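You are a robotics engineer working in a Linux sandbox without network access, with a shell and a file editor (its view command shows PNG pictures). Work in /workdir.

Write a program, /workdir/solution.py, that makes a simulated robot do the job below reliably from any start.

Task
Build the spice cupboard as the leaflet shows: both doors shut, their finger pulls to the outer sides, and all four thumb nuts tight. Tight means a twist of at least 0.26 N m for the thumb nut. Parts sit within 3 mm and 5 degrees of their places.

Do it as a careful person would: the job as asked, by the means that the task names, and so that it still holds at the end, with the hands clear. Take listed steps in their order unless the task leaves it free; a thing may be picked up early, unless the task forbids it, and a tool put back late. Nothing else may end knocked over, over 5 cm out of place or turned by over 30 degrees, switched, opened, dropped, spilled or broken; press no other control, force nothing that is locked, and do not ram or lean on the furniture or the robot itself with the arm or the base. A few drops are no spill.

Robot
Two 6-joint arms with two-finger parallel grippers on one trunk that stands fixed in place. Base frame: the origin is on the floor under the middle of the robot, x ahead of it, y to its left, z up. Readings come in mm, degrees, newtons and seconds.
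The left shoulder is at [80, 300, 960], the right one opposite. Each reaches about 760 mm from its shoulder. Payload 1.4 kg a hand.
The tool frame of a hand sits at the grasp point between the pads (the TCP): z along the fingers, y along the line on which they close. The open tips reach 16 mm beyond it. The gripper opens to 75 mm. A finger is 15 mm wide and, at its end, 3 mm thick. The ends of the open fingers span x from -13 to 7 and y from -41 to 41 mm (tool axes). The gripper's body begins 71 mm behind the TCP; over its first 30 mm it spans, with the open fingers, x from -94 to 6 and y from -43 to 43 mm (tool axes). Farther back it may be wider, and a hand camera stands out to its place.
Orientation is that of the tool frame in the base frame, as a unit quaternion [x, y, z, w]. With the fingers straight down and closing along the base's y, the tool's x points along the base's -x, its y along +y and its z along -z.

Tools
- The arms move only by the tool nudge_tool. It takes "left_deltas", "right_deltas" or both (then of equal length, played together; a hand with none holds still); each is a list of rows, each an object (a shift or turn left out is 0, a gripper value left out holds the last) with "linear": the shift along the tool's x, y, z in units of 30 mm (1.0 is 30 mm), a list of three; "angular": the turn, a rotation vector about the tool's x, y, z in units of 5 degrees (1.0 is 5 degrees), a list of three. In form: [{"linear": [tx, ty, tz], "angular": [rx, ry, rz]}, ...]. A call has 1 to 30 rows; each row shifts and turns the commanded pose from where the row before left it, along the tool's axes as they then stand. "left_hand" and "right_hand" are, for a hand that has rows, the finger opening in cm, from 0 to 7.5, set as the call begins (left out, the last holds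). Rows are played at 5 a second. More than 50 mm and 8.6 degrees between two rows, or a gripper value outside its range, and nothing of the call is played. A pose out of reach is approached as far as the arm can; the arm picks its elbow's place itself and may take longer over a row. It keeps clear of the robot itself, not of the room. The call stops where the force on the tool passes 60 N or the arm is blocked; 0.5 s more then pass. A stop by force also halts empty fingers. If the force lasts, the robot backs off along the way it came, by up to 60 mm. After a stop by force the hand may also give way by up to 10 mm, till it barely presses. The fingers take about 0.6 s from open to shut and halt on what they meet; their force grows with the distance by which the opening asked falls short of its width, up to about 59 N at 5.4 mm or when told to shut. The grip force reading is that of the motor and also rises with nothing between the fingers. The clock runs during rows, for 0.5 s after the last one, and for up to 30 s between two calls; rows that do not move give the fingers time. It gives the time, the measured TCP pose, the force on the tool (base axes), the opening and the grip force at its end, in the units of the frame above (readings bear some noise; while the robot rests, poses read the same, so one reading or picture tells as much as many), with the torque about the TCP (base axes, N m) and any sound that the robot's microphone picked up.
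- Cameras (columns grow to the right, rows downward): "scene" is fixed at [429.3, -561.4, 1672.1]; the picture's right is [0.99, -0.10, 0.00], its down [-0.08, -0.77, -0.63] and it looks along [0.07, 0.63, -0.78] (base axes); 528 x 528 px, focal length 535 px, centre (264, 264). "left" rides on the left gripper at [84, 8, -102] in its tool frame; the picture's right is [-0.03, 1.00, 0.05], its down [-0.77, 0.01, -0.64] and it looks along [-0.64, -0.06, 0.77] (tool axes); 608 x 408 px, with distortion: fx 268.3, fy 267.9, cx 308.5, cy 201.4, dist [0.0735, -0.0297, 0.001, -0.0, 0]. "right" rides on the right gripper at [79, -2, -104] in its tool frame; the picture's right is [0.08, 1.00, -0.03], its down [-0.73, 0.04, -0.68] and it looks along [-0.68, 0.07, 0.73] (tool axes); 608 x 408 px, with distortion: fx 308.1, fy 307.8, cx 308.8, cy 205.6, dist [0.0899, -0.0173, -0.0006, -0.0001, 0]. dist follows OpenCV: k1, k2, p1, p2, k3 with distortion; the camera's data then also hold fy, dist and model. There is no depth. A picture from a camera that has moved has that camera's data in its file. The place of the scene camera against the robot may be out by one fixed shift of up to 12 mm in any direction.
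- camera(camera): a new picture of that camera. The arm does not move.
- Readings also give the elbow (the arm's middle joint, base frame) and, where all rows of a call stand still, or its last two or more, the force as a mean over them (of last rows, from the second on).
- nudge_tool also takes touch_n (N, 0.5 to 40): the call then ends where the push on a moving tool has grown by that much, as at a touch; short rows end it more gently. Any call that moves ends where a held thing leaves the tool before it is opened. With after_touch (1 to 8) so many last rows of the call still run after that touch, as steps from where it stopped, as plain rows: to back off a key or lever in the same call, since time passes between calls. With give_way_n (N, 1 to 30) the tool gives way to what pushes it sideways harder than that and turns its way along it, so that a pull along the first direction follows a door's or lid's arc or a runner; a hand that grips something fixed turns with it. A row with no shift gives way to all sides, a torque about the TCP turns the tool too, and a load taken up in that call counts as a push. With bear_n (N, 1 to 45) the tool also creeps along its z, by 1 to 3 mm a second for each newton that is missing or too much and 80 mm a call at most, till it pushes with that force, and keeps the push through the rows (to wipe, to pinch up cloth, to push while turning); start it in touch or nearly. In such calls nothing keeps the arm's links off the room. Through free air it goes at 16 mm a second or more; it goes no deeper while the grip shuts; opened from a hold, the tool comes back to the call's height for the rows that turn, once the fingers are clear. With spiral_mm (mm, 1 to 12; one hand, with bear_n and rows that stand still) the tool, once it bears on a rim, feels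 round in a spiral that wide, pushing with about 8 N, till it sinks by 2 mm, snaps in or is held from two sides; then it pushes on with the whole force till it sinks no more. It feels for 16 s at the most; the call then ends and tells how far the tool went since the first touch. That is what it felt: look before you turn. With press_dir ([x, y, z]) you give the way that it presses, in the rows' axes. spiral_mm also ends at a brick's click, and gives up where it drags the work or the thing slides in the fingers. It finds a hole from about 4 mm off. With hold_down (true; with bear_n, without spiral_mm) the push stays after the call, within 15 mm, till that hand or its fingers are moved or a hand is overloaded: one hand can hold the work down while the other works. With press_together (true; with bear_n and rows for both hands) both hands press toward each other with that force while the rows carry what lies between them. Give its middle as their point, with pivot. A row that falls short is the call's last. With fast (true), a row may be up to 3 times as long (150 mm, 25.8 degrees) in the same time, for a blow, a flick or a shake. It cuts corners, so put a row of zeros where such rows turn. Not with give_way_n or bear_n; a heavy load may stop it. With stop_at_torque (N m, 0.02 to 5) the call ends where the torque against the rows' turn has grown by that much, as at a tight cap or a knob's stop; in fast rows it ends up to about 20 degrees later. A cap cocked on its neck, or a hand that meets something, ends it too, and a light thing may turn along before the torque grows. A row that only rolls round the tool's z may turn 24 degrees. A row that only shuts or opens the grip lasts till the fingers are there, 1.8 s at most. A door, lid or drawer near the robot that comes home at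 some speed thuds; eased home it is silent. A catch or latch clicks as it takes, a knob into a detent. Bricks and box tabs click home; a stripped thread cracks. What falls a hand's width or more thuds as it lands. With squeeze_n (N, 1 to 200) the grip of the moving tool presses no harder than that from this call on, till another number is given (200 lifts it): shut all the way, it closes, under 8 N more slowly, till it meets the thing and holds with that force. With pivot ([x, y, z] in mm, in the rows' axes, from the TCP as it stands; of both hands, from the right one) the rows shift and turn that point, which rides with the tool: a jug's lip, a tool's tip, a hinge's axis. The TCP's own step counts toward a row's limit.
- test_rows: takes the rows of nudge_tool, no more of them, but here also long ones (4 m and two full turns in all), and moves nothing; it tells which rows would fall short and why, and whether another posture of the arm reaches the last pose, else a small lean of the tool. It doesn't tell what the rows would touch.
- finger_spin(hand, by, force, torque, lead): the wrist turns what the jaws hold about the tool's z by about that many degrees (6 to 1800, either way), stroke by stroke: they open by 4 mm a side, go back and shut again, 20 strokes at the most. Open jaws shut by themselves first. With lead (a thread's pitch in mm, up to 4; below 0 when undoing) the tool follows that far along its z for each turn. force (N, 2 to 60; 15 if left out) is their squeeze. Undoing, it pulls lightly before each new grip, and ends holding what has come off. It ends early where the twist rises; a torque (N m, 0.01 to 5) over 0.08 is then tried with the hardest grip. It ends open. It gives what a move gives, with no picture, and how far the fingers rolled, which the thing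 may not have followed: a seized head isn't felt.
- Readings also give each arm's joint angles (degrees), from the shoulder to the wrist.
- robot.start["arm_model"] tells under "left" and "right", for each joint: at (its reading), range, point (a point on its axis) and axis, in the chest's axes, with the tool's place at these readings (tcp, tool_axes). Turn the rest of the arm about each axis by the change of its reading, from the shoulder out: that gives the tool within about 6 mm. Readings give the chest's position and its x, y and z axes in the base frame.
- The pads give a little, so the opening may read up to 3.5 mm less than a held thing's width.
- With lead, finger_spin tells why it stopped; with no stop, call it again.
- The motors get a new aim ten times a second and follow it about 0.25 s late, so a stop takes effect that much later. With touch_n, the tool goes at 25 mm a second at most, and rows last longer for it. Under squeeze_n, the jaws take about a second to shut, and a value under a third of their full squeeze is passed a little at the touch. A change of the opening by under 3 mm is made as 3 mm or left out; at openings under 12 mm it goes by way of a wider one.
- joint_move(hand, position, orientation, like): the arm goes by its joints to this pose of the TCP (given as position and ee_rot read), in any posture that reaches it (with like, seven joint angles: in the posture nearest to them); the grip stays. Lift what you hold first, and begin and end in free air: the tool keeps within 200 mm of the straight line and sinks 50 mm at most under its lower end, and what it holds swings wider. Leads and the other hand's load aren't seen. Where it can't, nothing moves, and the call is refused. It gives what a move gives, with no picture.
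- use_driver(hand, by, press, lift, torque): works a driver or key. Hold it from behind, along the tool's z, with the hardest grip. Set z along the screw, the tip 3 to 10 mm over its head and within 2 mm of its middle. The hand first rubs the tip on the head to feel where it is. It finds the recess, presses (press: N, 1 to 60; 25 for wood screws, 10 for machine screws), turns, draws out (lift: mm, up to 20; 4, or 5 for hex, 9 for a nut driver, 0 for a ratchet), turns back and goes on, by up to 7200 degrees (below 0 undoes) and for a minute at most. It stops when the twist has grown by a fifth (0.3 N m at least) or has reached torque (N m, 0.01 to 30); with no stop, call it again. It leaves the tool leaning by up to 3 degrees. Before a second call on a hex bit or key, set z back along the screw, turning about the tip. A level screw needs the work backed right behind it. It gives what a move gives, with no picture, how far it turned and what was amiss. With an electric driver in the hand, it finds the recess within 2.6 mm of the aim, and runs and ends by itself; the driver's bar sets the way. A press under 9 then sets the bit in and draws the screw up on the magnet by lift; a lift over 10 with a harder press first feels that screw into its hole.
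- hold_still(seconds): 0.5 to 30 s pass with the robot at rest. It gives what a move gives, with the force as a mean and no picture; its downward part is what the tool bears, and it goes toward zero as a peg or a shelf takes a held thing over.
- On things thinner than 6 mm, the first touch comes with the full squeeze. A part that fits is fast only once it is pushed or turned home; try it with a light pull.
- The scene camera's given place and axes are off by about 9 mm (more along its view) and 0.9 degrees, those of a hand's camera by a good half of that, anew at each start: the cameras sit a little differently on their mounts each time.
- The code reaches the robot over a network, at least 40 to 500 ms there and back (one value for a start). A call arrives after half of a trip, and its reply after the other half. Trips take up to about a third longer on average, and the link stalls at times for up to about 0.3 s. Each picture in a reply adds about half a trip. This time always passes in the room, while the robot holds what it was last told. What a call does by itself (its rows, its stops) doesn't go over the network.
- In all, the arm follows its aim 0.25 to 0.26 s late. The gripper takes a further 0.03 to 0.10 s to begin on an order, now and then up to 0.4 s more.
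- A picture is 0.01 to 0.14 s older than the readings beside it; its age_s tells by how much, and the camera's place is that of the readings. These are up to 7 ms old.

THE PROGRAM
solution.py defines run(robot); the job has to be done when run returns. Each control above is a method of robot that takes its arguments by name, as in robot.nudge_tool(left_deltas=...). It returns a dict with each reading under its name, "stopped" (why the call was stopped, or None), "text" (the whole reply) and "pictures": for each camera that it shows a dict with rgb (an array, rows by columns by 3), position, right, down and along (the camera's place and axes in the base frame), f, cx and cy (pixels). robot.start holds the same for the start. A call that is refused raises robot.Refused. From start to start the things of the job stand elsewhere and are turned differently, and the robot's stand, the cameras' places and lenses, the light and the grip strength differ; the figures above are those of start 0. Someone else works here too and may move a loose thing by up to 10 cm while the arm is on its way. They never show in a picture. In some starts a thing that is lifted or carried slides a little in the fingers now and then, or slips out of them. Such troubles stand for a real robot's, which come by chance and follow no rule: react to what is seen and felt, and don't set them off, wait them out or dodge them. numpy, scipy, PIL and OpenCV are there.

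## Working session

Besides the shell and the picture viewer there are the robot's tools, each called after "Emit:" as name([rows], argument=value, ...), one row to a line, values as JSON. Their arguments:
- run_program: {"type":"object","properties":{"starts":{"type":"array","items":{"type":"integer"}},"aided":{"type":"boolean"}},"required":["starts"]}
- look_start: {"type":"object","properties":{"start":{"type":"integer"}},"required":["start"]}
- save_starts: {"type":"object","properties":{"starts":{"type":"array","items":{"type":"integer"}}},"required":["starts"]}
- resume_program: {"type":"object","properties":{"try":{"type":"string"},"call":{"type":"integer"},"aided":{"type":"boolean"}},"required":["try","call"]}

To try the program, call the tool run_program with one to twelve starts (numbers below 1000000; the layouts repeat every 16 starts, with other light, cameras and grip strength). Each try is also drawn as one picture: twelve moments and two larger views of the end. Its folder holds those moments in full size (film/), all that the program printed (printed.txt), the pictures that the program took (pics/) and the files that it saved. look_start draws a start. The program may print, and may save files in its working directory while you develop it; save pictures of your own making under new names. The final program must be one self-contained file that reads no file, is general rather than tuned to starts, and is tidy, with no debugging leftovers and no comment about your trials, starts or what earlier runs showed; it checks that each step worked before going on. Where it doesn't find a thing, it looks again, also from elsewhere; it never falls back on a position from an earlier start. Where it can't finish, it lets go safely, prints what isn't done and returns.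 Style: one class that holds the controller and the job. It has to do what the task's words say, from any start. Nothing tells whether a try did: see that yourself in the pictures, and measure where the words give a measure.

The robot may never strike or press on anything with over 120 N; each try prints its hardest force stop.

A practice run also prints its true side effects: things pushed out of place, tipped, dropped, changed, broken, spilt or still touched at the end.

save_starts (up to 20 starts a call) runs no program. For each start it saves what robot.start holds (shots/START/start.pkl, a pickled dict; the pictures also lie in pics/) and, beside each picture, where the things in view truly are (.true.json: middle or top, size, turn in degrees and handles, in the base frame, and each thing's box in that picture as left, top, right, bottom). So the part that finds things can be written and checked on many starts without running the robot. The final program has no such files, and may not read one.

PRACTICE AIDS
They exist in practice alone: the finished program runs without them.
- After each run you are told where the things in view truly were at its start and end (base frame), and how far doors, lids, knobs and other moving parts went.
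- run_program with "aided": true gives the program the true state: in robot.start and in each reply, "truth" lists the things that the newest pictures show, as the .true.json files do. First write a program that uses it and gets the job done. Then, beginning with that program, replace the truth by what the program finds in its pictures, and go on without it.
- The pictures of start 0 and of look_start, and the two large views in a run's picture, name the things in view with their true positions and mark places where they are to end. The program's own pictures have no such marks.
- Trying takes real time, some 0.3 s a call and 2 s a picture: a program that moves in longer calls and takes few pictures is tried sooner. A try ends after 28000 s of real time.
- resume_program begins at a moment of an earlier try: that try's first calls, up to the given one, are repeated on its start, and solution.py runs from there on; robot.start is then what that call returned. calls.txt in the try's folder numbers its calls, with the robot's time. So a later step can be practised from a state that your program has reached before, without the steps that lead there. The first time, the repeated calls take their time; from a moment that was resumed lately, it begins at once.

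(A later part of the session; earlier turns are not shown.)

```bash
cd /workdir && wc -l src/*.py && grep -n "    def " src/50_job.py src/30_motion.py src/40_plan.py
```

```text
   156 src/00_head.py
   228 src/05_shapes.py
    91 src/07_holds.py
   207 src/10_state.py
   250 src/20_vision.py
   393 src/25_find.py
   220 src/30_motion.py
   156 src/40_plan.py
   506 src/50_job.py
  2207 total
src/50_job.py:4:    def make_way(self, hand, tools):
src/50_job.py:13:    def lowest(self, part):
src/50_job.py:16:    def take(self, hand, part, k, lean=0.0):
src/50_job.py:21:        def tool(back):
src/50_job.py:45:    def miss(self, part, what):
src/50_job.py:51:    def let_go(self, hand, part, opening):
src/50_job.py:70:    def lift(self, hand, rise):
src/50_job.py:73:    def grab(self, plan):
src/50_job.py:82:    def pick_up(self, plan):
src/50_job.py:87:    def hand_over(self, giver, costs):
src/50_job.py:104:    def slid(self, hand, held):
src/50_job.py:109:    def on_bench(self, part, poses):
src/50_job.py:115:    def resting_places(self, hand, part, held, opening, onto=None, keep_free=()):
src/50_job.py:131:    def set_down(self, hand, onto=None, keep_free=()):
src/50_job.py:142:    def lane(self, part, ignored=()):
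src/50_job.py:154:    def drag(self, part, lane):
src/50_job.py:178:    def lay_away(self, part, onto, keep_free):
src/50_job.py:191:    def make_room(self, part, onward):
src/50_job.py:206:    def fetch(self, kind, place):
src/50_job.py:222:    def station(self, way, height):
src/50_job.py:226:    def offsets(self, part, pose):
src/50_job.py:231:    def height(self, way):
src/50_job.py:234:    def astray(self, way):
src/50_job.py:238:    def clear_height(self, way):
src/50_job.py:242:    def enter(self, hand, way):
src/50_job.py:247:        def tool(height):
src/50_job.py:279:    def back_out(self, hand, way):
src/50_job.py:285:    def feel(self, hand, goal, radius):
src/50_job.py:294:    def shut(self, hand, way):
src/50_job.py:305:    def lower(self, hand, way):
src/50_job.py:327:    def seat(self, part, place):
src/50_job.py:333:    def mount(self, kind, place):
src/50_job.py:350:    def misfit(self, part, place):
src/50_job.py:367:    def check_seat(self, part, place):
src/50_job.py:385:    def stroke(self, nut, seat):
src/50_job.py:399:    def twist(self, hand, seat):
src/50_job.py:404:    def tighten(self, hand, seat, sweep):
src/50_job.py:417:    def screw(self, nut, place):
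src/50_job.py:452:    def spares(self, kind):
src/50_job.py:456:    def persist(self, action, *arguments):
src/50_job.py:468:    def install(self, step):
src/50_job.py:473:    def carry_out(self, step):
src/50_job.py:480:    def withdraw(self):
src/50_job.py:490:    def build(self):
src/30_motion.py:3:    def reach(self, hand, tools):
src/30_motion.py:8:    def room(self, hand, q):
src/30_motion.py:14:    def within_reach(self, hand, tool):
src/30_motion.py:24:        def off(angles):
src/30_motion.py:30:    def blocks(self, body, pose=None):
src/30_motion.py:33:    def obstacles(self, *but):
src/30_motion.py:42:    def other_arm(self, hand):
src/30_motion.py:50:    def hand_beads(self, hand, opening):
src/30_motion.py:55:    def body_beads(self, body):
src/30_motion.py:59:    def gap(balls, poses, obstacles, most=25.0):
src/30_motion.py:75:    def clearance(self, hand, q, opening, obstacles, load=None, most=25.0):
src/30_motion.py:91:    def route(self, hand, goal, opening):
src/30_motion.py:98:        def advance(a, b):
src/30_motion.py:109:        def grow(tree, target):
src/30_motion.py:140:    def drive(self, hand, path, stride=40.0, opening=None, rest=0, tremble=0.0, shake=False, **options):
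src/30_motion.py:170:    def check_loads(self):
src/30_motion.py:178:    def anchor(self, hand, share=1.0):
src/30_motion.py:183:    def travel(self, hand, goal, opening=None, insist=True):
src/30_motion.py:198:    def glide(self, hand, tools, stride=12.0, **options):
src/30_motion.py:208:    def grip(self, hand, opening, rest=1, **options):
src/30_motion.py:211:    def settle(self, hand, goal, what=None, points=((0, 0, 10),), within=0.6, tries=5):
src/40_plan.py:5:    def twins(part):
src/40_plan.py:10:    def grasps(self, part):
src/40_plan.py:22:    def strain(self, hand, tools, openings, obstacles, slack=0.0):
src/40_plan.py:33:    def leans(limit):
src/40_plan.py:36:    def leaning(self, part, k, lean):
src/40_plan.py:45:    def picks(self, hand, part, wanted):
src/40_plan.py:61:    def raised(self, part, place, height, lean=0.0):
src/40_plan.py:67:    def placings(self, hand, part, place, tools, widths, slack=0.0):
src/40_plan.py:88:    def prospects(self, part, place):
src/40_plan.py:99:    def best_pick(self, parts, onward=None):
src/40_plan.py:111:    def best_fit(self, hand, place):
src/40_plan.py:118:    def held(self, hand):
src/40_plan.py:122:    def meeting_poses(self, part, count):
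src/40_plan.py:127:    def passable(self, part, giver, tools, widths):
src/40_plan.py:141:    def meeting(self, giver, k):
```

```bash
cd /workdir && cat src/50_job.py
```

```text
    # ------------------------------------------------------------ handling

    def make_way(self, hand, tools):
        """Announces where a hand will go, and has the other arm leave if it is too near."""
        for arm in self.arms.values():
            arm.ahead = []
        ahead = np.array([self.within_reach(hand, tool) for tool in tools])
        if self.clearance(hand, ahead, 40, self.other_arm(hand), self.arms[hand].load, 40.0).min() < 35:
            self.park(OTHER[hand])
        self.arms[hand].ahead = list(ahead)

    def lowest(self, part):
        return min(tips[:, 2].min() for _, tips in self.blocks(part))

    def take(self, hand, part, k, lean=0.0):
        """Shuts the fingers on a part that rests somewhere or that the other hand holds."""
        arm, g = self.arms[hand], self.grasps(part)
        _, opening, bite = self.leaning(part, k, lean)

        def tool(back):
            return self.leaning(part, k, lean)[0] @ shift(0, 0, -back)

        self.travel(hand, self.within_reach(hand, tool(70)), opening)
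        if self.look(hand, part) is False:
            self.miss(part, "is not seen where it should be")
        for back in (32, 0):
            self.settle(hand, shift(0, 0, 5 * abs(lean)) @ tool(back), within=1.5, tries=3)
            if self.look(hand, part) is False:
                self.let_go(hand, part, opening)
                self.miss(part, "has moved away")
        self.settle(hand, tool(0), within=1.0, tries=3)
        off = six_of(inverse(self.where(hand)) @ tool(0)) * (1, 0, 1, 0, 1, 0)
        if abs(lean) > 10 * DEG:
            self.glide(hand, [shift(0, 0, -12 * abs(lean)) @ tool(0)], shake=True)
        self.grip(hand, 0, rest=3, squeeze_n=200)
        self.say('gripped', arm.opening, g.width[k], off)
        if not max(0.7, g.width[k] - 4) < arm.opening < g.width[k] + 3 + 12 * abs(lean):
            self.let_go(hand, part, max(opening, arm.opening + 10))
            self.miss(part, "did not come between the fingers")
        arm.load, arm.firm, self.arms[OTHER[hand]].load = part, g.fits[k], None
        self.attach(part, hand, shift(0, 0, 0.7 * (g.depth[k] - bite)) @ motion(off) @ inverse(g.tools[k]), np.zeros(6))
        self.doubt(part, np.array((1, 0.3, 1, 0.7, 1.5, 0.7)) * (1 + 4 * abs(lean)))

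    def miss(self, part, what):
        """Gives up a step, and marks a loose part to be looked for."""
        if not part.placed and not self.in_hand(part):
            self.strays.append(part)
        raise RuntimeError(f"the {part.kind} {what}")

    def let_go(self, hand, part, opening):
        """Opens the fingers and draws them off a part by the clearest straight way. Wide open, they may tip first."""
        self.arms[hand].load = None
        self.grip(hand, opening, rest=2)
        T, steps, around, ways = self.where(hand), np.linspace(6, 60, 10), self.obstacles(part) + self.other_arm(hand), []
        wanted = self.clearance(hand, self.joints(hand)[None], opening, around, most=2.0) - 0.5
        for tip, slant in itertools.product(spread(18 * (opening > 60), 6) * DEG, spread(80, 10) * DEG):
            finger = shift(0, np.sign(tip) * opening / 2, 5)
            tipped = T @ finger @ turn(0, np.linspace(0, -tip, 5)[1:]) @ inverse(finger)
            q, room = self.reach(hand, np.r_[tipped, tipped[-1] @ shift(steps * np.sin(slant), 0, -steps * np.cos(slant))])
            gap, own = (self.clearance(hand, q, opening, blocks) for blocks in (around, self.blocks(part)))
            merit = np.cumsum((gap - wanted).clip(None, 0) + own.clip(None, 0) * (opening < 60) + room.clip(None, 0) / DEG)
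            merit += 0.2 * np.minimum(gap, own) + 10 * own.clip(2, 8) + 0.2 * np.arange(len(q))
            last = 6 + merit[6:].argmax()
            ways.append((merit[last] - abs(slant) - 6 * np.sqrt(abs(tip)), q[0 if tip else 4:last + 1]))
            self.note_way(ways[-1][0], tip, slant, gap[:last + 1], room[:last + 1])
        self.drive(hand, max(ways, key=lambda way: way[0])[1])
        self.arms[hand].ahead = []

    def lift(self, hand, rise):
        self.glide(hand, [shift(0, 0, rise) @ self.where(hand)], stride=8)

    def grab(self, plan):
        self.say('PLAN', plan.part.kind, plan.hand, plan.cost, plan.k, plan.lean / DEG)
        if plan.cost == np.inf:
            self.miss(plan.part, "is out of reach")
        self.make_way(plan.hand, self.leaning(plan.part, plan.k, plan.lean)[0] @ shift(0, 0, (-70, 0)))
        if not plan.part.placed:
            self.doubt(plan.part, (2, 2, 0.5, 0.3, 0.3, 1))
        self.take(plan.hand, plan.part, plan.k, plan.lean)

    def pick_up(self, plan):
        rested = self.lowest(plan.part)
        self.grab(plan)
        self.lift(plan.hand, 34 + max(0, rested - self.lowest(plan.part)))

    def hand_over(self, giver, costs):
        """Passes a load into the other hand, by the cheapest grasp for which the arms can meet."""
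        part, opening = self.arms[giver].load, self.arms[giver].opening + 10
        for k in sorted(np.flatnonzero(costs < np.inf), key=costs.item)[:20]:
            q = self.meeting(giver, k)
            if q is not None:
                self.make_way(giver, [forward(giver, q)])
                self.travel(giver, q)
                self.arms[giver].ahead, planned = [], self.held(giver)
                self.size_up(OTHER[giver], part, self.grasps(part).foot[[k], :3, 3], 1.5)
                self.say('PASS', k, costs[k], self.slid(giver, planned))
                if self.slid(giver, planned) < 6:
                    self.take(OTHER[giver], part, k)
                    self.let_go(giver, part, opening)
                return
        raise RuntimeError(f"the {part.kind} cannot be passed to the other hand")

    def slid(self, hand, held):
        """How far the load has been seen to move in the fingers since it was held so."""
        points = FITS[self.arms[hand].load.kind].points
        return np.linalg.norm(carry(held @ inverse(self.held(hand)), points) - points, axis=1).max()

    def on_bench(self, part, poses):
        """In which of these poses a part lies among the other things, where there is sure to be bench."""
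        tips = box_corners(part.shape.bounds * self.scale)
        inner = carry(poses, (tips + tips.mean(0)) / 2)[..., :2]
        return (inner @ self.bench_edges[:, :2].T + self.bench_edges[:, 2]).max((1, 2)) < 0

    def resting_places(self, hand, part, held, opening, onto=None, keep_free=()):
        """Tool poses that lay a part on a free spot of the bench or of a loose board; the roomiest first."""
        spots = box((-18, 30), 70, np.pi) if onto else box((220, 720), 650, np.pi)
        x, y, yaw = self.rng.uniform(*spots, (4000 if onto else 30000, 3)).T
        rests = turn(1, self.rng.choice((-0.5, 0.5), len(x)) * np.pi * (part.kind in RACK_PLAY))
        low = carry(rests, box_corners(part.shape.bounds * self.scale))[..., 2].min(1)
        poses = self.where(onto or "bench") @ shift(x, y, BOARD * self.scale * bool(onto) + 3 - low) @ turn(2, yaw) @ rests
        poses, around = poses[self.on_bench(part, poses)], self.obstacles(part, onto)[1:] + list(keep_free)
        poses = poses[self.reach(hand, poses @ held)[1] > 3 * DEG]
        poses = poses[self.gap(self.body_beads(part), poses, self.obstacles(part)) > 1]
        q = backward(hand, poses @ held)
        gap = np.minimum(self.gap(self.body_beads(part), poses, around), self.clearance(hand, q, opening + 14, around))
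        gap[self.clearance(hand, q, opening + 14, self.obstacles(part)) < 2] = 0
        self.say('SET DOWN', hand, len(gap), (gap > 4).sum(), gap.max(initial=0))
        return poses[sorted(np.flatnonzero(gap > 4), key=lambda k: effort(q[k], UPRIGHT) / 100 - gap[k])] @ held

    def set_down(self, hand, onto=None, keep_free=()):
        arm = self.arms[hand]
        for tool in self.resting_places(hand, arm.load, self.held(hand), arm.opening, onto, keep_free)[:5]:
            self.make_way(hand, [tool])
            if self.travel(hand, self.within_reach(hand, shift(0, 0, 32) @ tool), insist=False):
                for height in (5, -3):
                    self.settle(hand, shift(0, 0, height) @ tool, within=1.5, tries=2)
                self.leave_on(arm.load, onto or "bench")
                return self.let_go(hand, arm.load, arm.opening + 10)
        raise RuntimeError(f"there is no room to lay the {arm.load.kind} down")

    def lane(self, part, ignored=()):
        """Shifts that slide a far part toward the nearer shoulder, as far as there is room."""
        spot, T, balls = self.middle(part), self.where(part), self.body_beads(part)
        out, lanes = (spot - shoulder(nearer_hand(spot)))[:2], []
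        for angle in np.arctan2(*out[::-1]) + spread(30, 10) * DEG:
            pulls = np.outer(np.arange(0, 300, 10), (-np.cos(angle), -np.sin(angle)))
            far, lane = np.linalg.norm(out + pulls, axis=1), shift(*pulls.T, 0)
            gap = self.gap(balls, lane @ T, self.obstacles(part, *ignored)[1:])
            count = max(1, np.cumprod((far > HANDY) & (gap >= min(10, gap[0])) & self.on_bench(part, lane @ T)).sum())
            lanes.append((far[count - 1] + 4 * count, lane[:count]))
        return min(lanes, key=lambda option: option[0])[1]

    def drag(self, part, lane):
        """Slides a part along the lane with the shut fingertips pressed on it or, if it is narrow, hooked behind it."""
        T, hand, leans = self.where(part), nearer_hand(self.middle(part)), np.arange(30, 70, 6) * DEG
        top = T @ shift(0, 0, part.shape.bulk[0, 1, 2] * self.scale + 3) @ turn(2, np.pi * (T[:3, 0] @ lane[-1, :3, 3] > 0))
        top, ways = top @ shift(14 * (part.kind == "track"), 0, 0), []
        for askew, roll in itertools.product(spread(45, 15) * DEG, (np.pi / 2, -np.pi / 2)):
            tools = lane[:, None] @ top @ turn(2, askew) @ turn(1, -leans) @ turn(2, roll) @ FINGERS_DOWN @ shift(0, 0, -16)
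            tried = shift(0, 0, (0, 35)) @ tools.reshape(-1, 1, 4, 4)
            cost = self.strain(hand, tried, np.zeros(len(tried)), self.obstacles(part)).reshape(len(lane), -1) + leans ** 2 + askew ** 2
            count = np.cumprod(cost.min(1) < np.inf).sum()
            ways.append((cost.min(1)[:count].sum() - 9 * count, tools[np.arange(count), cost.argmin(1)[:count]]))
        tools = min(ways, key=lambda way: way[0])[1]
        self.say('DRAG', lane[-1, :3, 3], np.arccos(-tools[:, 2, 2]) / DEG)
        if len(tools) > 1:
            self.make_way(hand, tools)
            self.travel(hand, self.within_reach(hand, shift(0, 0, 35) @ tools[0]), 0)
            if self.look(hand, part) is not False:
                tools = self.where(part) @ inverse(T) @ tools
                self.settle(hand, shift(0, 0, 5) @ tools[0], within=2.0, tries=3)
                self.glide(hand, shift(0, 0, -12) @ np.r_[tools, lane[1] @ tools[-1:]], stride=7, tremble=0.4)
                self.lift(hand, 50)
                part.pose = lane[len(tools) - 1] @ part.pose
        self.refind(part)

    def lay_away(self, part, onto, keep_free):
        """Moves a loose part out of the way, with the hand that has more room for it. Tells whether it could."""
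        g, options = self.grasps(part), [(0, None)]
        for hand in SIDE:
            plan = self.best_pick([part], {hand: g.cost, OTHER[hand]: g.cost + np.inf})
            if plan.sure:
                options.append((len(self.resting_places(hand, part, g.tools[plan.k], g.width[plan.k], onto, keep_free)), plan))
        plan = max(options, key=lambda option: option[0])[1]
        if plan:
            self.pick_up(plan)
            self.set_down(plan.hand, onto, keep_free)
        return bool(plan)

    def make_room(self, part, onward):
        """Drags a far part nearer, or first lays away what is in the way. Tells whether there was anything to do."""
        others = [body for body in self.bodies if self.state(body) == "loose" and body is not part]
        lane, pose = self.lane(part), part.pose
        part.pose = lane[-1] @ pose
        enough, part.pose = self.best_pick([part], onward).sure, pose
        needed = [block(box(45, 25, 5) + part.shape.bounds * self.scale, T) for T in self.lane(part, others) @ self.where(part)]
        for other in sorted(others, key=lambda body: body.parent is not part) * (not enough):
            board = next((body for body in others if body.kind == "shelf" and other.kind != "shelf"), None)
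            if self.gap(self.body_beads(other), self.where(other)[None], needed)[0] < 0 and self.lay_away(other, board, needed):
                return True
        if len(lane) > 1:
            self.drag(part, lane)
        return len(lane) > 1

    def fetch(self, kind, place):
        """Has a part of this kind in a hand. Gives what each grasp of it costs from there to its place."""
        for hand, arm in self.arms.items():
            if arm.load and arm.load.kind != kind:
                self.set_down(hand)
        onward = self.prospects(self.spares(kind)[0], place)
        if not any(arm.load for arm in self.arms.values()):
            for left in range(4, -1, -1):
                plan = self.best_pick(self.spares(kind), onward)
                if plan.sure or plan.part.parent != "bench" or not (left and self.make_room(plan.part, onward)):
                    break
            self.pick_up(plan)
        return onward

    # ------------------------------------------------------------ fitting

    def station(self, way, height):
        """Where a part is to be at this height over its place. A door goes in ajar."""
        return self.raised(way.part, way.place, height, way.lean) @ shift(0, -DOOR_AJAR * (way.part.kind == "door"), 0)

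    def offsets(self, part, pose):
        """How far the engaging points of a part are from where this pose has them, along the base's axes."""
        points = FITS[part.kind].points * self.scale
        return (carry(self.where(part), points) - carry(pose, points)) @ self.where(self.base)[:3, :3]

    def height(self, way):
        return self.offsets(way.part, self.station(way, 0))[:, 2].max()

    def astray(self, way):
        """How far the load is beside the line that it is to go down; a door may be anywhere along its groove."""
        return np.abs(self.offsets(way.part, self.station(way, 0))[:, :2 - (way.part.kind == "door")]).max()

    def clear_height(self, way):
        """How far over its place a part is free to move sideways."""
        return ((FITS["door"].entry if way.part.kind == "door" else ROD_TOP) - way.place[2, 3]) * self.scale

    def enter(self, hand, way):
        """Brings the load over its place and tries it in a few times. Tells whether it has engaged."""
        part, other, door, clear = way.part, OTHER[hand], way.part.kind == "door", self.clear_height(way)
        entry, points = (FITS[part.kind].entry - way.place[2, 3]) * self.scale, FITS[part.kind].points * self.scale

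        def tool(height):
            return self.station(way, height) @ self.held(hand)

        above = shift(*-45 * self.where(self.base)[:3, 0]) @ tool(clear + 14) if door else tool(clear + 26)
        self.make_way(hand, [above, tool(entry), tool((entry + way.end) / 2), tool(way.end), tool(way.end) @ shift(0, 0, -60)])
        self.travel(hand, self.within_reach(hand, above))
        planned = self.held(hand)
        self.look(hand)
        if self.size_up(other, part, points, 0.8) is False or self.slid(hand, planned) > 6:
            self.say('NOTE slid %.0f' % self.slid(hand, planned))
            return False
        planned = self.held(hand)
        self.settle(hand, self.station(way, clear + 7), part, points, within=2.0, tries=3)
        for attempt in range(6):
            aside = shift(0.5 * ((attempt + 1) // 2) * (-1) ** attempt, self.rng.normal(0, 0.2 * attempt), 0)
            hover = self.station(way, entry + 3.5) @ aside
            self.settle(hand, hover, part, points, within=1.5, tries=1)
            self.look(hand)
            seen = self.look(other, part) if attempt % 2 else self.size_up(other, part, points, 0.5)
            if seen is False or self.slid(hand, planned) > 4:
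                self.say('NOTE hover', seen, '%.0f' % self.slid(hand, planned))
                break
            self.settle(hand, self.station(way, entry + 3.5) @ aside, part, points, within=0.9, tries=4)
            self.report(hand, part, way.place, 'hover')
            self.glide(hand, [self.station(way, entry - 9) @ aside @ self.held(hand)], stride=2.5, tremble=0.5, shake=True)
            seen = self.height(way) < entry - 2.5 and self.look(other, part) is not False
            self.report(hand, part, way.place, 'ENTRY %d %.1f' % (attempt, entry - self.height(way)))
            if seen and self.height(way) < entry - 4 and self.astray(way) < 3:
                return True
            self.lift(hand, entry + 6 - self.height(way))
        return False

    def back_out(self, hand, way):
        """Lifts a load clear that has not gone in, and doubts what it was guided by."""
        self.lift(hand, max(1, self.clear_height(way) + 26 - self.offsets(way.part, self.station(way, 0))[:, 2].min()))
        self.doubt(way.part, (3, 0.5, 3, 0.5, 2, 0.5))
        self.doubt(self.base, (1.5, 1.5, 0.7, 0.1, 0.1, 0.4))

    def feel(self, hand, goal, radius):
        """Presses the load toward a pose while it circles and turns a little, so that it finds its way."""
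        lever = max(35.0, np.abs(FITS[self.arms[hand].load.kind].points).max())
        t, phase = np.linspace(0, 1, 46), self.rng.uniform(0, 2 * np.pi, 2)
        r = radius * np.minimum(t / 0.7, 1) * np.minimum((1 - t) / 0.1, 1)
        poses = goal @ shift(r * np.cos(20 * t + phase[0]), r * np.sin(20 * t + phase[0]), 0)
        poses = poses @ turn(2, r / lever * np.sin(31 * t + phase[1]))
        self.drive(hand, backward(hand, poses @ self.held(hand)), tremble=0.7, shake=True)

    def shut(self, hand, way):
        """Slides the held door into its post, leaning it toward the middle of the slot."""
        home = self.raised(way.part, way.place, 0)
        for share in (0.6, 1.2, 0.2, 1.8):
            inward = shift(*self.where(self.base)[:3, 0] * -share * (way.place[0, 3] + ROD_X))
            self.glide(hand, inward @ home @ shift(0, (-DOOR_AJAR, 6), -1) @ self.held(hand), stride=2, tremble=0.6, shake=True)
            self.look(OTHER[hand], way.part)
            self.say('NOTE shut', '%.1f' % self.offsets(way.part, home)[0, 1])
            if (inverse(home) @ self.where(way.part))[1, 3] > -2:
                return

    def lower(self, hand, way):
        """Takes an engaged load down to its place and lets go. Tells whether it stayed engaged."""
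        part, home = way.part, way.end == 0
        self.glide(hand, [self.station(way, way.end - 4 * home) @ self.held(hand)], stride=7, tremble=0.5, shake=True)
        self.say('ASTRAY', self.astray(way))
        if self.astray(way) > 7 and not part.placed:
            return False
        for radius in (2.0, 3.0, 4.0):
            self.say('HEIGHT', self.height(way), way.end)
            if self.height(way) < way.end + (1.3 if home and part.kind == "post" else 4.5):
                break
            self.say('NOTE feel %.0f' % (self.height(way) - way.end))
            self.feel(hand, self.station(way, way.end - 3 * radius * home), radius)
        if part.kind == "door":
            self.shut(hand, way)
        self.report(hand, part, way.place, 'down')
        self.glide(hand, [self.where(hand)])
        self.leave_on(part, self.base)
        self.let_go(hand, part, self.arms[hand].opening + 8)
        self.seat(part, way.place)
        return True

    def seat(self, part, place):
        """Expects a part at its place."""
        part.placed = True
        spreads = (0.5, 2.5, 1, 0.3, 2, 0.5) if part.kind == "door" else (0.5, 0.5, 1.5, 0.5, 0.7, 1)
        self.attach(part, self.base, self.sized(place), spreads)

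    def mount(self, kind, place):
        """Gets one part of this kind to its place, and gives that part."""
        onward = self.fetch(kind, place)
        for rounds in range(9):
            hand, arm = next(item for item in self.arms.items() if item[1].load)
            part, way = arm.load, self.best_fit(hand, place)
            costs = np.where(self.passable(part, hand, [self.held(hand)], [arm.opening])[0], onward[OTHER[hand]], np.inf)
            self.say('WAY', hand, way.cost, way.lean / DEG, way.end, costs.min())
            if way.cost < np.inf and way.cost + 20 * (not arm.firm) < costs.min() + PASS_COST + rounds / 2:
                self.redraw(part, way.twin)
                if self.enter(hand, way) and self.lower(hand, way):
                    return part
                self.back_out(hand, way)
            else:
                self.hand_over(hand, costs)
        raise RuntimeError(f"the {kind} does not go in")

    def misfit(self, part, place):
        """How far a fitted part is seen to be from its place, as a share of what is allowed."""
        points, views = (FITS[part.kind].points + UP * part.shape.bounds[1] * 0.7) * self.scale, []
        for moving in (False, True, True):
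            for hand in SIDE:
                self.seat(part, place)
                self.watch(hand, part, points) if moving else self.look(hand, part)
                views += self.fixed(self.views[-1:])
            self.seat(part, place)
            seen = self.follow(views, part)
            off = np.abs(self.offsets(part, self.raised(part, place, 0)).mean(0) / SEAT_LIMITS).max() if seen else np.inf
            self.report('left', part, place, 'SEAT %s %.2f' % (seen, self.unsure(part, points)))
            sure = self.P[part.index[2], part.index[2]] < 0.6 ** 2 and self.unsure(part, points) < 0.7
            if off < 1 and sure and self.match(views, [part]).quality > 0.72:
                break
        return off

    def check_seat(self, part, place):
        """Sees that a part sits right; if it does not, takes it again and works it home."""
        for left in (2, 1, 0):
            off = self.misfit(part, place)
            self.say('MISFIT', part.kind, off)
            if off == np.inf:
                part.placed = False
                self.miss(part, "has not stayed at its place")
            if off < (1.0 if left and part.kind != "nut" else 1.6):
                return
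            if left:
                plan = self.best_pick([part])
                self.grab(plan)
                self.lower(plan.hand, Record(part=part, place=place, lean=0.0, end=0.0))
        raise RuntimeError(f"the {part.kind} does not sit right")

    # ------------------------------------------------------------ screwing

    def stroke(self, nut, seat):
        """The hand and the tool poses for the longest clockwise stroke about a nut's seat."""
        g, options, obstacles = self.grasps(nut), [], self.obstacles(nut)
        around = shift(*seat) @ turn(2, -np.arange(0, 720, 7.5) * DEG)
        for hand, k in itertools.product(SIDE, np.flatnonzero(g.fits[:len(HOLDS["nut"])])):
            tools = around @ g.tools[k]
            free = self.strain(hand, tools[:, None], np.full(len(tools), g.width[k] + 10), obstacles, -0.7) < np.inf
            for first, end in np.flatnonzero(np.diff(np.r_[0, free, 0])).reshape(-1, 2):
                spare = max(0, end - first - 25) // 2
                options.append((min(end - first, 25) / (1 + g.cost[k]), hand, tools[first + spare:end - spare]))
        if max((len(option[2]) for option in options), default=0) < 3:
            raise RuntimeError("there is no room to turn a nut")
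        return max(options, key=lambda option: option[0])[1:]

    def twist(self, hand, seat):
        """The torque on a hand about the upright through a seat."""
        lever = (self.where(hand)[:3, 3] - seat) / 1000
        return (self.reply[hand + "_ft_torque"] + np.cross(lever, self.reply[hand + "_ft_force"]))[2]

    def tighten(self, hand, seat, sweep):
        """Turns a nut on in small steps with the hardest grip. Gives the greatest twist that it took."""
        self.grip(hand, 0, rest=2, squeeze_n=200)
        start, most = self.where(hand), 0.0
        for angle in np.arange(2.5, min(sweep, 50), 2.5):
            self.glide(hand, [shift(*seat) @ turn(2, -angle * DEG) @ shift(*-seat) @ start])
            most = max(most, self.twist(hand, seat))
            self.say('TWIST', angle, heading(self.where(hand) @ inverse(start)) / DEG, self.reply[hand + "_ft_torque"], self.reply[hand + "_ft_force"], self.twist(hand, seat))
            if most > TIGHT or angle > 17 and most < 0.22:
                break
        self.glide(hand, [self.where(hand)])
        return most

    def screw(self, nut, place):
        """Runs a nut down stroke by stroke with a light grip, and tightens it."""
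        seat = self.raised(nut, place, -THREAD * self.scale)[:3, 3]
        hand, tools = self.stroke(nut, seat + 1.5 * UP)
        width, sweep = self.grasps(nut).width[0], 7.5 * (len(tools) - 1)
        self.say('SCREW', hand, sweep, np.arccos(-tools[0][2, 2]) / DEG)
        self.make_way(hand, np.r_[tools[::3], tools[-1:], tools[:1] @ shift(0, 0, -50)])
        self.travel(hand, self.within_reach(hand, tools[0] @ shift(0, 0, -45)), width + 10)
        for back in (32, 19):
            self.look(hand, nut)
            self.settle(hand, tools[0] @ shift(0, 0, -back), within=1.5, tries=3)
        there, twists_met = self.settle(hand, tools[0], within=1.0, tries=3) < 4, []
        for turned in np.arange(sweep, (THREAD + 6) * 360 * there, sweep) / 360:
            self.grip(hand, 0, squeeze_n=12)
            if self.arms[hand].opening < width - 6:
                break
            free = self.drive(hand, backward(hand, shift(0, 0, -2) @ tools)) and self.twist(hand, seat) < 0.15
            self.say('STROKE', self.arms[hand].opening, self.reply[hand + "_ft_torque"], self.reply[hand + "_ft_force"], six_of(inverse(tools[-1]) @ self.where(hand)) / [1, 1, 1, DEG, DEG, DEG])
            self.grip(hand, width + 10)
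            self.drive(hand, backward(hand, tools[::-1]))
            self.settle(hand, tools[0], within=3.5, tries=1)
            if turned > THREAD + (0.8 if free else -0.8):
                self.settle(hand, tools[0], within=1.2, tries=2)
                twists_met.append(self.tighten(hand, seat, sweep))
                self.say('NOTE tight %.1f %.2f' % (turned, twists_met[-1]))
                if max(twists_met) > (TIGHT if len(twists_met) < 3 else TIGHT_ENOUGH):
                    self.seat(nut, shift(0, 0, -THREAD) @ place)
                    return self.let_go(hand, nut, width + 10)
                self.grip(hand, width + 10)
                self.glide(hand, tools[:1])
        self.let_go(hand, nut, width + 10)
        raise RuntimeError("a nut does not get tight")

    # ------------------------------------------------------------ the job

    def spares(self, kind):
        """The loose parts of a kind; looks for one if none is known."""
        return [body for body in self.bodies if body.kind == kind and not body.placed] or [self.search_for(kind)]

    def persist(self, action, *arguments):
        """Tries something again where it goes wrong, after looking for what has gone astray."""
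        for left in range(4, -1, -1):
            try:
                while self.strays:
                    self.refind(self.strays.pop())
                return action(*arguments)
            except (RuntimeError, self.robot.Refused) as trouble:
                self.say('TROUBLE', trouble)
                if not left:
                    raise

    def install(self, step):
        if not (step.part and step.part.placed):
            step.part = self.mount(step.kind, step.place)
        self.check_seat(step.part, step.place)

    def carry_out(self, step):
        self.persist(self.install, step)
        if step.kind == "nut":
            self.checkpoint('nut on')
            self.persist(self.screw, step.part, step.place)
        step.done = True

    def withdraw(self):
        """Lays down what is still held, and takes the hands away from the work."""
        for hand in sorted(SIDE, key=lambda hand: bool(self.arms[hand].load)):
            try:
                if self.arms[hand].load:
                    self.set_down(hand)
                self.park(hand)
            except (RuntimeError, self.robot.Refused) as trouble:
                print(f"The {hand} hand stays where it is: {trouble}.")

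    def build(self):
        try:
            self.survey()
            for step in self.steps:
                self.carry_out(step)
            for step in self.steps:
                if step.kind == "door" and self.misfit(step.part, step.place) > 1.3:
                    step.done = False
        except (RuntimeError, self.robot.Refused) as trouble:
            print(f"Stopped: {trouble}.")
        self.withdraw()
        left = [step.kind for step in self.steps if not step.done]
        print("Not done: " + ", ".join(left) + "." if left else "The cupboard is built.")


def run(robot):
    CupboardBuilder(robot).build()
```

```bash
cd /workdir && cat src/30_motion.py
```

```text
    # ------------------------------------------------------------ keeping clear

    def reach(self, hand, tools):
        """True joint angles for tool poses, and how far they are inside their ranges."""
        q = backward(hand, tools)
        return q, self.room(hand, q)

    def room(self, hand, q):
        room = np.array(joint_room(q) + 3 * DEG)
        near = room > 0
        room[near] = np.minimum(room[near], joint_room(q[near] - self.joint_error(hand, q[near]) * (1, 1, 0, 1, 1, 1)))
        return room

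    def within_reach(self, hand, tool):
        """Joint angles for this pose or, beyond a joint's range, for one that is rather turned than shifted."""
        q, load = backward(hand, tool), self.arms[hand].load
        error = self.joint_error(hand, q.clip(JOINT_LOW, JOINT_HIGH))
        low = JOINT_LOW - JOINT_SPARE * (0.5, 0.5, 0.2, 0.5, 0.5, 0.5) + error.clip(-1.5 * DEG)
        high = JOINT_HIGH + JOINT_SPARE / 2 + error.clip(None, 1.5 * DEG)
        if ((q > low) & (q < high)).all():
            return q
        points = carry(inverse(self.held(hand)), FITS[load.kind].points) if load else np.zeros((1, 3))

        def off(angles):
            T = inverse(tool) @ forward(hand, angles)
            return np.r_[(carry(T, points) - points).ravel(), 50 * six_of(T)[3:]]

        return least_squares(off, q.clip(low, high), bounds=(low, high), max_nfev=20).x

    def blocks(self, body, pose=None):
        return [block(b * self.size_of(body), self.where(body) if pose is None else pose) for b in body.shape.bulk]

    def obstacles(self, *but):
        """All that stands still, as convex blocks."""
        found = [block(box((0, 1500), 1500, (-60, 0)), self.where("bench"))] + self.unseen
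        found += [block(b, np.eye(4)) for b in TRUNK]
        for body in self.bodies + self.racks:
            if not any(body is b for b in but) and not self.in_hand(body):
                found += self.blocks(body)
        return found

    def other_arm(self, hand):
        """The other arm with its load, as it stands and as it is about to stand."""
        other = self.arms[OTHER[hand]]
        found = self.blocks(other.load) if other.load else []
        for q in [self.joints(OTHER[hand]), *other.ahead]:
            found += self.arm_blocks(OTHER[hand], q, other.opening)
        return found

    def hand_beads(self, hand, opening):
        finger = FINGER_BEADS + (0, opening / 2, 0, 0)
        camera = np.c_[carry(self.lens_pose(hand), CAMERA_BEADS[:, :3]), CAMERA_BEADS[:, 3]]
        return np.r_[finger, finger * (1, -1, 1, 1), HAND_BEADS, camera]

    def body_beads(self, body):
        return np.concatenate([beads(b * self.scale, 0.0, 14.0) for b in body.shape.bulk])

    @staticmethod
    def gap(balls, poses, obstacles, most=25.0):
        """For each pose of a set of balls, their least distance from the obstacles."""
        least = np.full(len(poses), most)
        for first in range(0, len(poses), 400):
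            T = poses[first:first + 400].astype(np.float32)
            points = T[:, :3, :3] @ balls[:, :3].T.astype(np.float32) + T[:, :3, 3:]
            low, high, extra = points.min(2), points.max(2), most + balls[:, 3].max()
            for planes, tips in obstacles:
                start, end = tips.min(0) - extra, tips.max(0) + extra
                rows = np.flatnonzero(((high > start) & (low < end)).all(1) & (least[first:first + 400] > -15))
                if len(rows):
                    near = points[rows]
                    i, j = np.nonzero(((near > start[:, None]) & (near < end[:, None])).all(1))
                    np.minimum.at(least, first + rows[i], -depth_in(planes[None], near[i, :, j]) - balls[j, 3])
        return least

    def clearance(self, hand, q, opening, obstacles, load=None, most=25.0):
        """For each row of joint angles, how far the arm and its load stay from the obstacles."""
        frames = links(hand, q)
        least = self.gap(self.hand_beads(hand, opening), frames[6], obstacles, most)
        for j, balls in ARM_BEADS:
            least = np.minimum(least, self.gap(balls, frames[j], obstacles, most))
        own = [block(b, np.eye(4)) for j, b in ARM_BOXES]
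        least = np.minimum(least, self.gap(self.hand_beads(hand, opening), inverse(frames[1]) @ frames[6], own[:1], most))
        if load:
            poses = frames[6] @ inverse(self.where(hand)) @ self.where(load)
            balls = self.body_beads(load)
            least = np.minimum(least, self.gap(balls, poses, obstacles, most))
            for (j, _), limb in zip(ARM_BOXES, own):
                least = np.minimum(least, self.gap(balls[::3], inverse(frames[j]) @ poses, [limb], most))
        return least

    def route(self, hand, goal, opening):
        """Joint waypoints that lead clear of everything to the goal, from two random trees; None if there are none."""
        ends, load = np.array([self.joints(hand), goal]), self.arms[hand].load
        obstacles = self.obstacles() + self.other_arm(hand)
        tight = self.clearance(hand, ends, opening, obstacles, load).clip(-22, 17) - 3
        growth = 0.08

        def advance(a, b):
            """The end of the free stretch from a toward b. The room asked for grows away from the ends."""
            path = np.linspace(a, b, 2 + int(effort(a, b) / 12))
            for first in range(1, len(path), 16):
                q = path[first:first + 16]
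                wanted = np.minimum(17, (tight + growth * effort(q[:, None], ends)).min(1))
                shut = np.flatnonzero(self.clearance(hand, q, opening, obstacles, load, 17.0).clip(-15) < wanted)
                if len(shut):
                    return path[max(0, first + shut[0] - 2)]
            return b

        def grow(tree, target):
            chain = tree[np.argmin(effort(np.array([c[-1] for c in tree]), target))]
            q = advance(chain[-1], target)
            if q is target or effort(q, chain[-1]) > 5:
                tree.append(chain + [q])
            return q is target

        trees = [[q] for q in ends[:, None].tolist()]
        if grow(trees[0], ends[1]):
            return [goal]
        for k in range(500):
            end, wide, growth = k % 2, min(1.0, 0.2 + k / 100), 0.08 / 2 ** (k // 120)
            if k % 6 < 2:
                aside = self.rng.uniform((-90, -60), (30, 60)) * self.rng.uniform(-0.2, 1)
                target = backward(hand, shift(*aside, self.rng.uniform(30, 160)) @ forward(hand, ends[end]))
            else:
                target = ends[end] + self.rng.uniform(0, 0.8, 2) @ (np.array([ends[1 - end], UPRIGHT]) - ends[end])
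                target += wide * self.rng.normal(0, (20, 20, 25, 30, 25, 35)) * DEG
            grow(trees[end], np.clip(target, JOINT_LOW + JOINT_SPARE, JOINT_HIGH - JOINT_SPARE))
            if grow(trees[1 - end], np.array(trees[end][-1][-1])):
                way = np.array(trees[0][-1] + trees[1][-1][-2::-1])
                for shares in self.rng.uniform(-0.3, 1.3, (25, 2, 1)).clip(0, 1):
                    legs = np.sort(self.rng.choice(len(way) - 1, 2, replace=False))
                    a, b = way[legs] + shares * (way[legs + 1] - way[legs])
                    if advance(a, b) is b:
                        way = np.r_[way[:legs[0] + 1], [a, b], way[legs[1] + 1:]]
                return way[1:][effort(way[1:], way[:-1]) > 0.01]
        return None

    # ------------------------------------------------------------ moving

    def drive(self, hand, path, stride=40.0, opening=None, rest=0, tremble=0.0, shake=False, **options):
        """Follows true joint angles. A tremble on the way and a fading shake at the end undo the joints' friction."""
        arm = self.arms[hand]
        poses, last = [arm.command], backward(hand, arm.command)
        aims = self.as_read(hand, np.maximum(np.reshape(path, (-1, 6)), JOINT_LOW - JOINT_SPARE))
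        aims += tremble * np.outer((-1) ** np.arange(len(aims), 0, -1), SHAKE[0])
        for aim in np.clip(aims, JOINT_LOW - JOINT_SPARE * (1, 1, 1.4, 0.9, 1, 0.7), JOINT_HIGH + 0.7 * JOINT_SPARE):
            for n in itertools.count(1):
                T = np.r_[poses[-1:], forward(hand, np.linspace(last, aim, n + 1)[1:])]
                steps = inverse(T[:-1]) @ T[1:]
                turned = Rotation.from_matrix(steps[:, :3, :3]).magnitude().max()
                if np.linalg.norm(steps[:, :3, 3], axis=1).max() < stride and turned < 8.3 * DEG or n > 200:
                    break
            poses += list(T[1:])
            last = aim
        poses += list(forward(hand, last + SHAKE)) if shake else poses[-1:] * rest
        if opening is not None:
            options[hand + "_hand"] = float(np.clip(opening, 0, 75)) / 10
        for first in range(0, len(poses) - 1, 30):
            part = poses[first:first + 31]
            steps = [six_of(inverse(a) @ b) for a, b in zip(part, part[1:])]
            rows = [{"linear": (s[:3] / 30).tolist(), "angular": (s[3:] / (5 * DEG)).tolist()} for s in steps]
            self.read(self.robot.nudge_tool(**{hand + "_deltas": rows}, **options), hand if shake else None)
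            arm.command = part[-1]
            self.check_loads()
            if self.reply["stopped"] or any("out of reach" in key for key in self.reply):
                self.anchor(hand)
                return False
        return True

    def check_loads(self):
        for hand, arm in self.arms.items():
            if arm.load and arm.opening < 0.7:
                part, arm.load = arm.load, None
                self.anchor(hand)
                self.leave_on(part, "bench")
                self.miss(part, "has slipped out of the fingers")

    def anchor(self, hand, share=1.0):
        """Counts the next move from where the arm has got to."""
        arm = self.arms[hand]
        arm.command = arm.command @ motion(share * six_of(inverse(arm.command) @ forward(hand, arm.q)))

    def travel(self, hand, goal, opening=None, insist=True):
        """Takes an arm to these joint angles, around whatever is in the way; if need be, the other arm leaves."""
        widest = max(self.arms[hand].opening, opening or 0)
        for _ in range(3):
            self.anchor(hand)
            way = self.route(hand, goal, widest)
            if way is None:
                if not insist:
                    return False
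                self.park(OTHER[hand], False)
            elif self.drive(hand, way, opening=opening) or effort(self.joints(hand), goal) < 20:
                self.anchor(hand)
                return True
        raise RuntimeError(f"there is no way for the {hand} arm")

    def glide(self, hand, tools, stride=12.0, **options):
        """Moves the tool in straight lines through these poses."""
        path, T = [], self.where(hand)
        for goal in tools:
            six = six_of(inverse(T) @ goal)
            n = 1 + int(max(np.linalg.norm(six[:3]) / (0.8 * stride), np.linalg.norm(six[3:]) / (6 * DEG)))
            path += [T @ motion(six * (k + 1) / n) for k in range(n)]
            T = goal
        return self.drive(hand, [self.within_reach(hand, T) for T in path], max(stride, 12.0), **options)

    def grip(self, hand, opening, rest=1, **options):
        self.drive(hand, [], opening=opening, rest=rest, **options)

    def settle(self, hand, goal, what=None, points=((0, 0, 10),), within=0.6, tries=5):
        """Corrects the arm till these points of the tool, or of what it holds, are at the goal."""
        for left in range(tries, -1, -1):
            T = self.where(what or hand)
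            miss = np.linalg.norm((carry(goal, points) - carry(T, points)) * (1, 1, 0.6), axis=1).max()
            if miss < within or not left:
                return miss
            self.glide(hand, [goal @ inverse(T) @ self.where(hand)], shake=True)
            self.anchor(hand, 1.0 if miss > 5 else 0.6)
```

```bash
cd /workdir && cat st.sh nuts.py t69.py; python nuts.py 022 2>&1 | cut -c1-220 | head -60
```

```text
# st.sh RUN_start step [lines]
awk "/STEP $2 /,/STEP $(($2+1)) /" runs/${1/_/_start}*/log.txt | grep -v "stops so far" | sed 's/ cpu[0-9]*//; s/  */ /g' | uniq | cut -c1-150 | sed -n "${3:-1,400}p"
import sys,glob,re
import numpy as np
for a in sys.argv[1:]:
  for d in sorted(glob.glob('runs/'+(a.replace('_','_start') if '_' in a else a+'_')+'*')):
    for l in open(d+'/log.txt'):
        w=l.split();v=[[float(x) for x in m.replace(',',' ').split()] for m in re.findall(r'\[([-\d., e]*)\]',l)]
        if 'SCREW' in l:print('\n'+d[5:],w[0],*w[4:6],w[6][:4],end=': ')
        if 'STROKE' in l:print('%d%s'%(v[0][2]*100,'' if float(w[4])>20 else 'x'),end=' ')
        if 'NUT over' in l:print('<%.1f>'%float(w[6]),end=' ')
        if 'TWIST' in l and round(float(w[4]))%6==0:print('%d/%d:%d'%(float(w[4])+.1,-float(w[5]),v[0][2]*100),end=' ')
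import sys;sys.path.insert(0,'dev')
from hooks import *
run,n,i=sys.argv[1].replace('_','_start'),int(sys.argv[2]),int(sys.argv[3])
c=load(f'runs/{run}/c{n:04d}.pkl');nut=c.steps[i].part;place=STEPS[i][1]
seat=c.raised(nut,place,-THREAD*c.scale)[:3,3];hand,tools=c.stroke(nut,seat+1.5*UP)
q=backward(hand,tools);print(hand,seat)
for a,T in zip(q,tools):
    r=c.as_read(hand,a);print(a/DEG,r/DEG,(forward(hand,r)-T)[:3,3],c.clearance(hand,a[None],35,c.obstacles(nut)))

022_start112 [818 left 97.5 40.0: 10 11 8 13 13 11 0 9 10 8 12 9 10 7 8 5 15 8 4 11 2x 
022_start112 [985 right 60.0 70.0: 9 11 11 4 8 7 -2 3 10 5 10 9 6 6 9 11 12 11 7 9 6 11 13 8 10 11 10 12 15 3 10 8 19 12/10:25 17/15:38 
022_start112 [1183 left 165.0 10.0: 5 8 6 12 7 2 2 0 9 8 11 27 12/9:41 17/14:57 
022_start112 [1285 right 105.0 59.9: 12 8 8 5 11 10 9 8 10 10 13 11 10 6 8 6 10 8 24 
022_start113 [850 left 112.5 40.0: 6 8 10 8 9 11 6 7 5 7 9 7 12 1 8 5 3 17 8 6 13 
022_start113 [986 right 127.5 40.0: 4 2 6 5 6 6 7 2 6 7 10 9 4 -3 8 1x 12/11:10 17/16:8 16 0x 
022_start113 [1127 left 187.5 10.0: 3 4 7 4 3 7 10 7 4 8 8 12 12/10:27 17/14:45 
022_start113 [1226 right 187.5 10.0: 3 6 9 7 7 8 8 6 9 8 11 12/11:14 17/15:36 30/26:46 
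022_start114 [764 left 135.0 40.0: 5 5 9 11 9 9 9 8 4 7 5 7 11 13 12/11:42 17/16:45 
022_start114 [876 right 90.0 50.0: 9 11 10 11 11 0 14 16 10 11 6 7 10 13 15 9 13 9 13 1 
022_start114 [992 right 90.0 50.0: 28 -4x 21 20 12 2x 18 19 17 7 21 12 38 -3x 13 16 0x 12 -3x 27 8 5 7 -4x 12/9:45 
022_start114 [1167 left 180.0 10.0: 3 6 8 8 13 5 8 10 10 4 8 16 12/9:41 17/14:53 
022_start114 [1269 right 135.0 40.0: 1 6 5 4 9 10 8 7 6 9 5 2 4 22 12/10:27 
022_start119 [817 left 67.5 50.0: 10 11 8 
022_start119 [845 left 67.5 50.0: 2 2x 
022_start119 [869 left 67.5 50.0: 10 5 8 7 4x 
022_start119 [905 left 67.5 50.0: 11 2 10 14 10 11 8 
022_start119 [952 left 67.5 50.0: 14 9 4x 
022_start120 [704 left 90.0 40.0: 6 10 10 4 11 11 10 9 8 9 9 14 4 11 11 5 10 8 8 35 23 12/10:39 17/14:56 
022_start120 [854 right 142.5 40.0: 8 7 9 -2 8 8 4 8 3 -3 3 5 4x 18 12/11:35 17/16:40 
022_start120 [967 left 187.5 10.0: 31 5 6 3 4 6 5 8 12 31 12/9:41 17/14:47 
022_start120 [1066 right 187.5 10.0: 3 9 8 5 9 8 6 5 7 14 28 12/9:42 17/13:54 
022_start123 [738 left 142.5 29.9: 3 1 5 9 8 5 7 10 5 5 7 5 5 2 0x 12/10:39 17/15:28 30/28:40 42/39:57 
022_start123 [864 left 82.5 40.0: 10 10 6 8 13 10 10 8 13 6 5 9 11 6 5 3 7 11 10 2 9 10 7 5 13 12/11:20 17/16:18 30/27:47 
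022_start123 [1030 left 180.0 0.0: 6 6 4 5 4 5 6 0 6 3 5 -5x 12/10:39 17/14:44 30/26:51 
022_start123 [1136 left 142.5 29.9: 6 3 4 4 9 4 6 2 7 7 4 6 3 5 3x 12/10:25 17/15:28 
```

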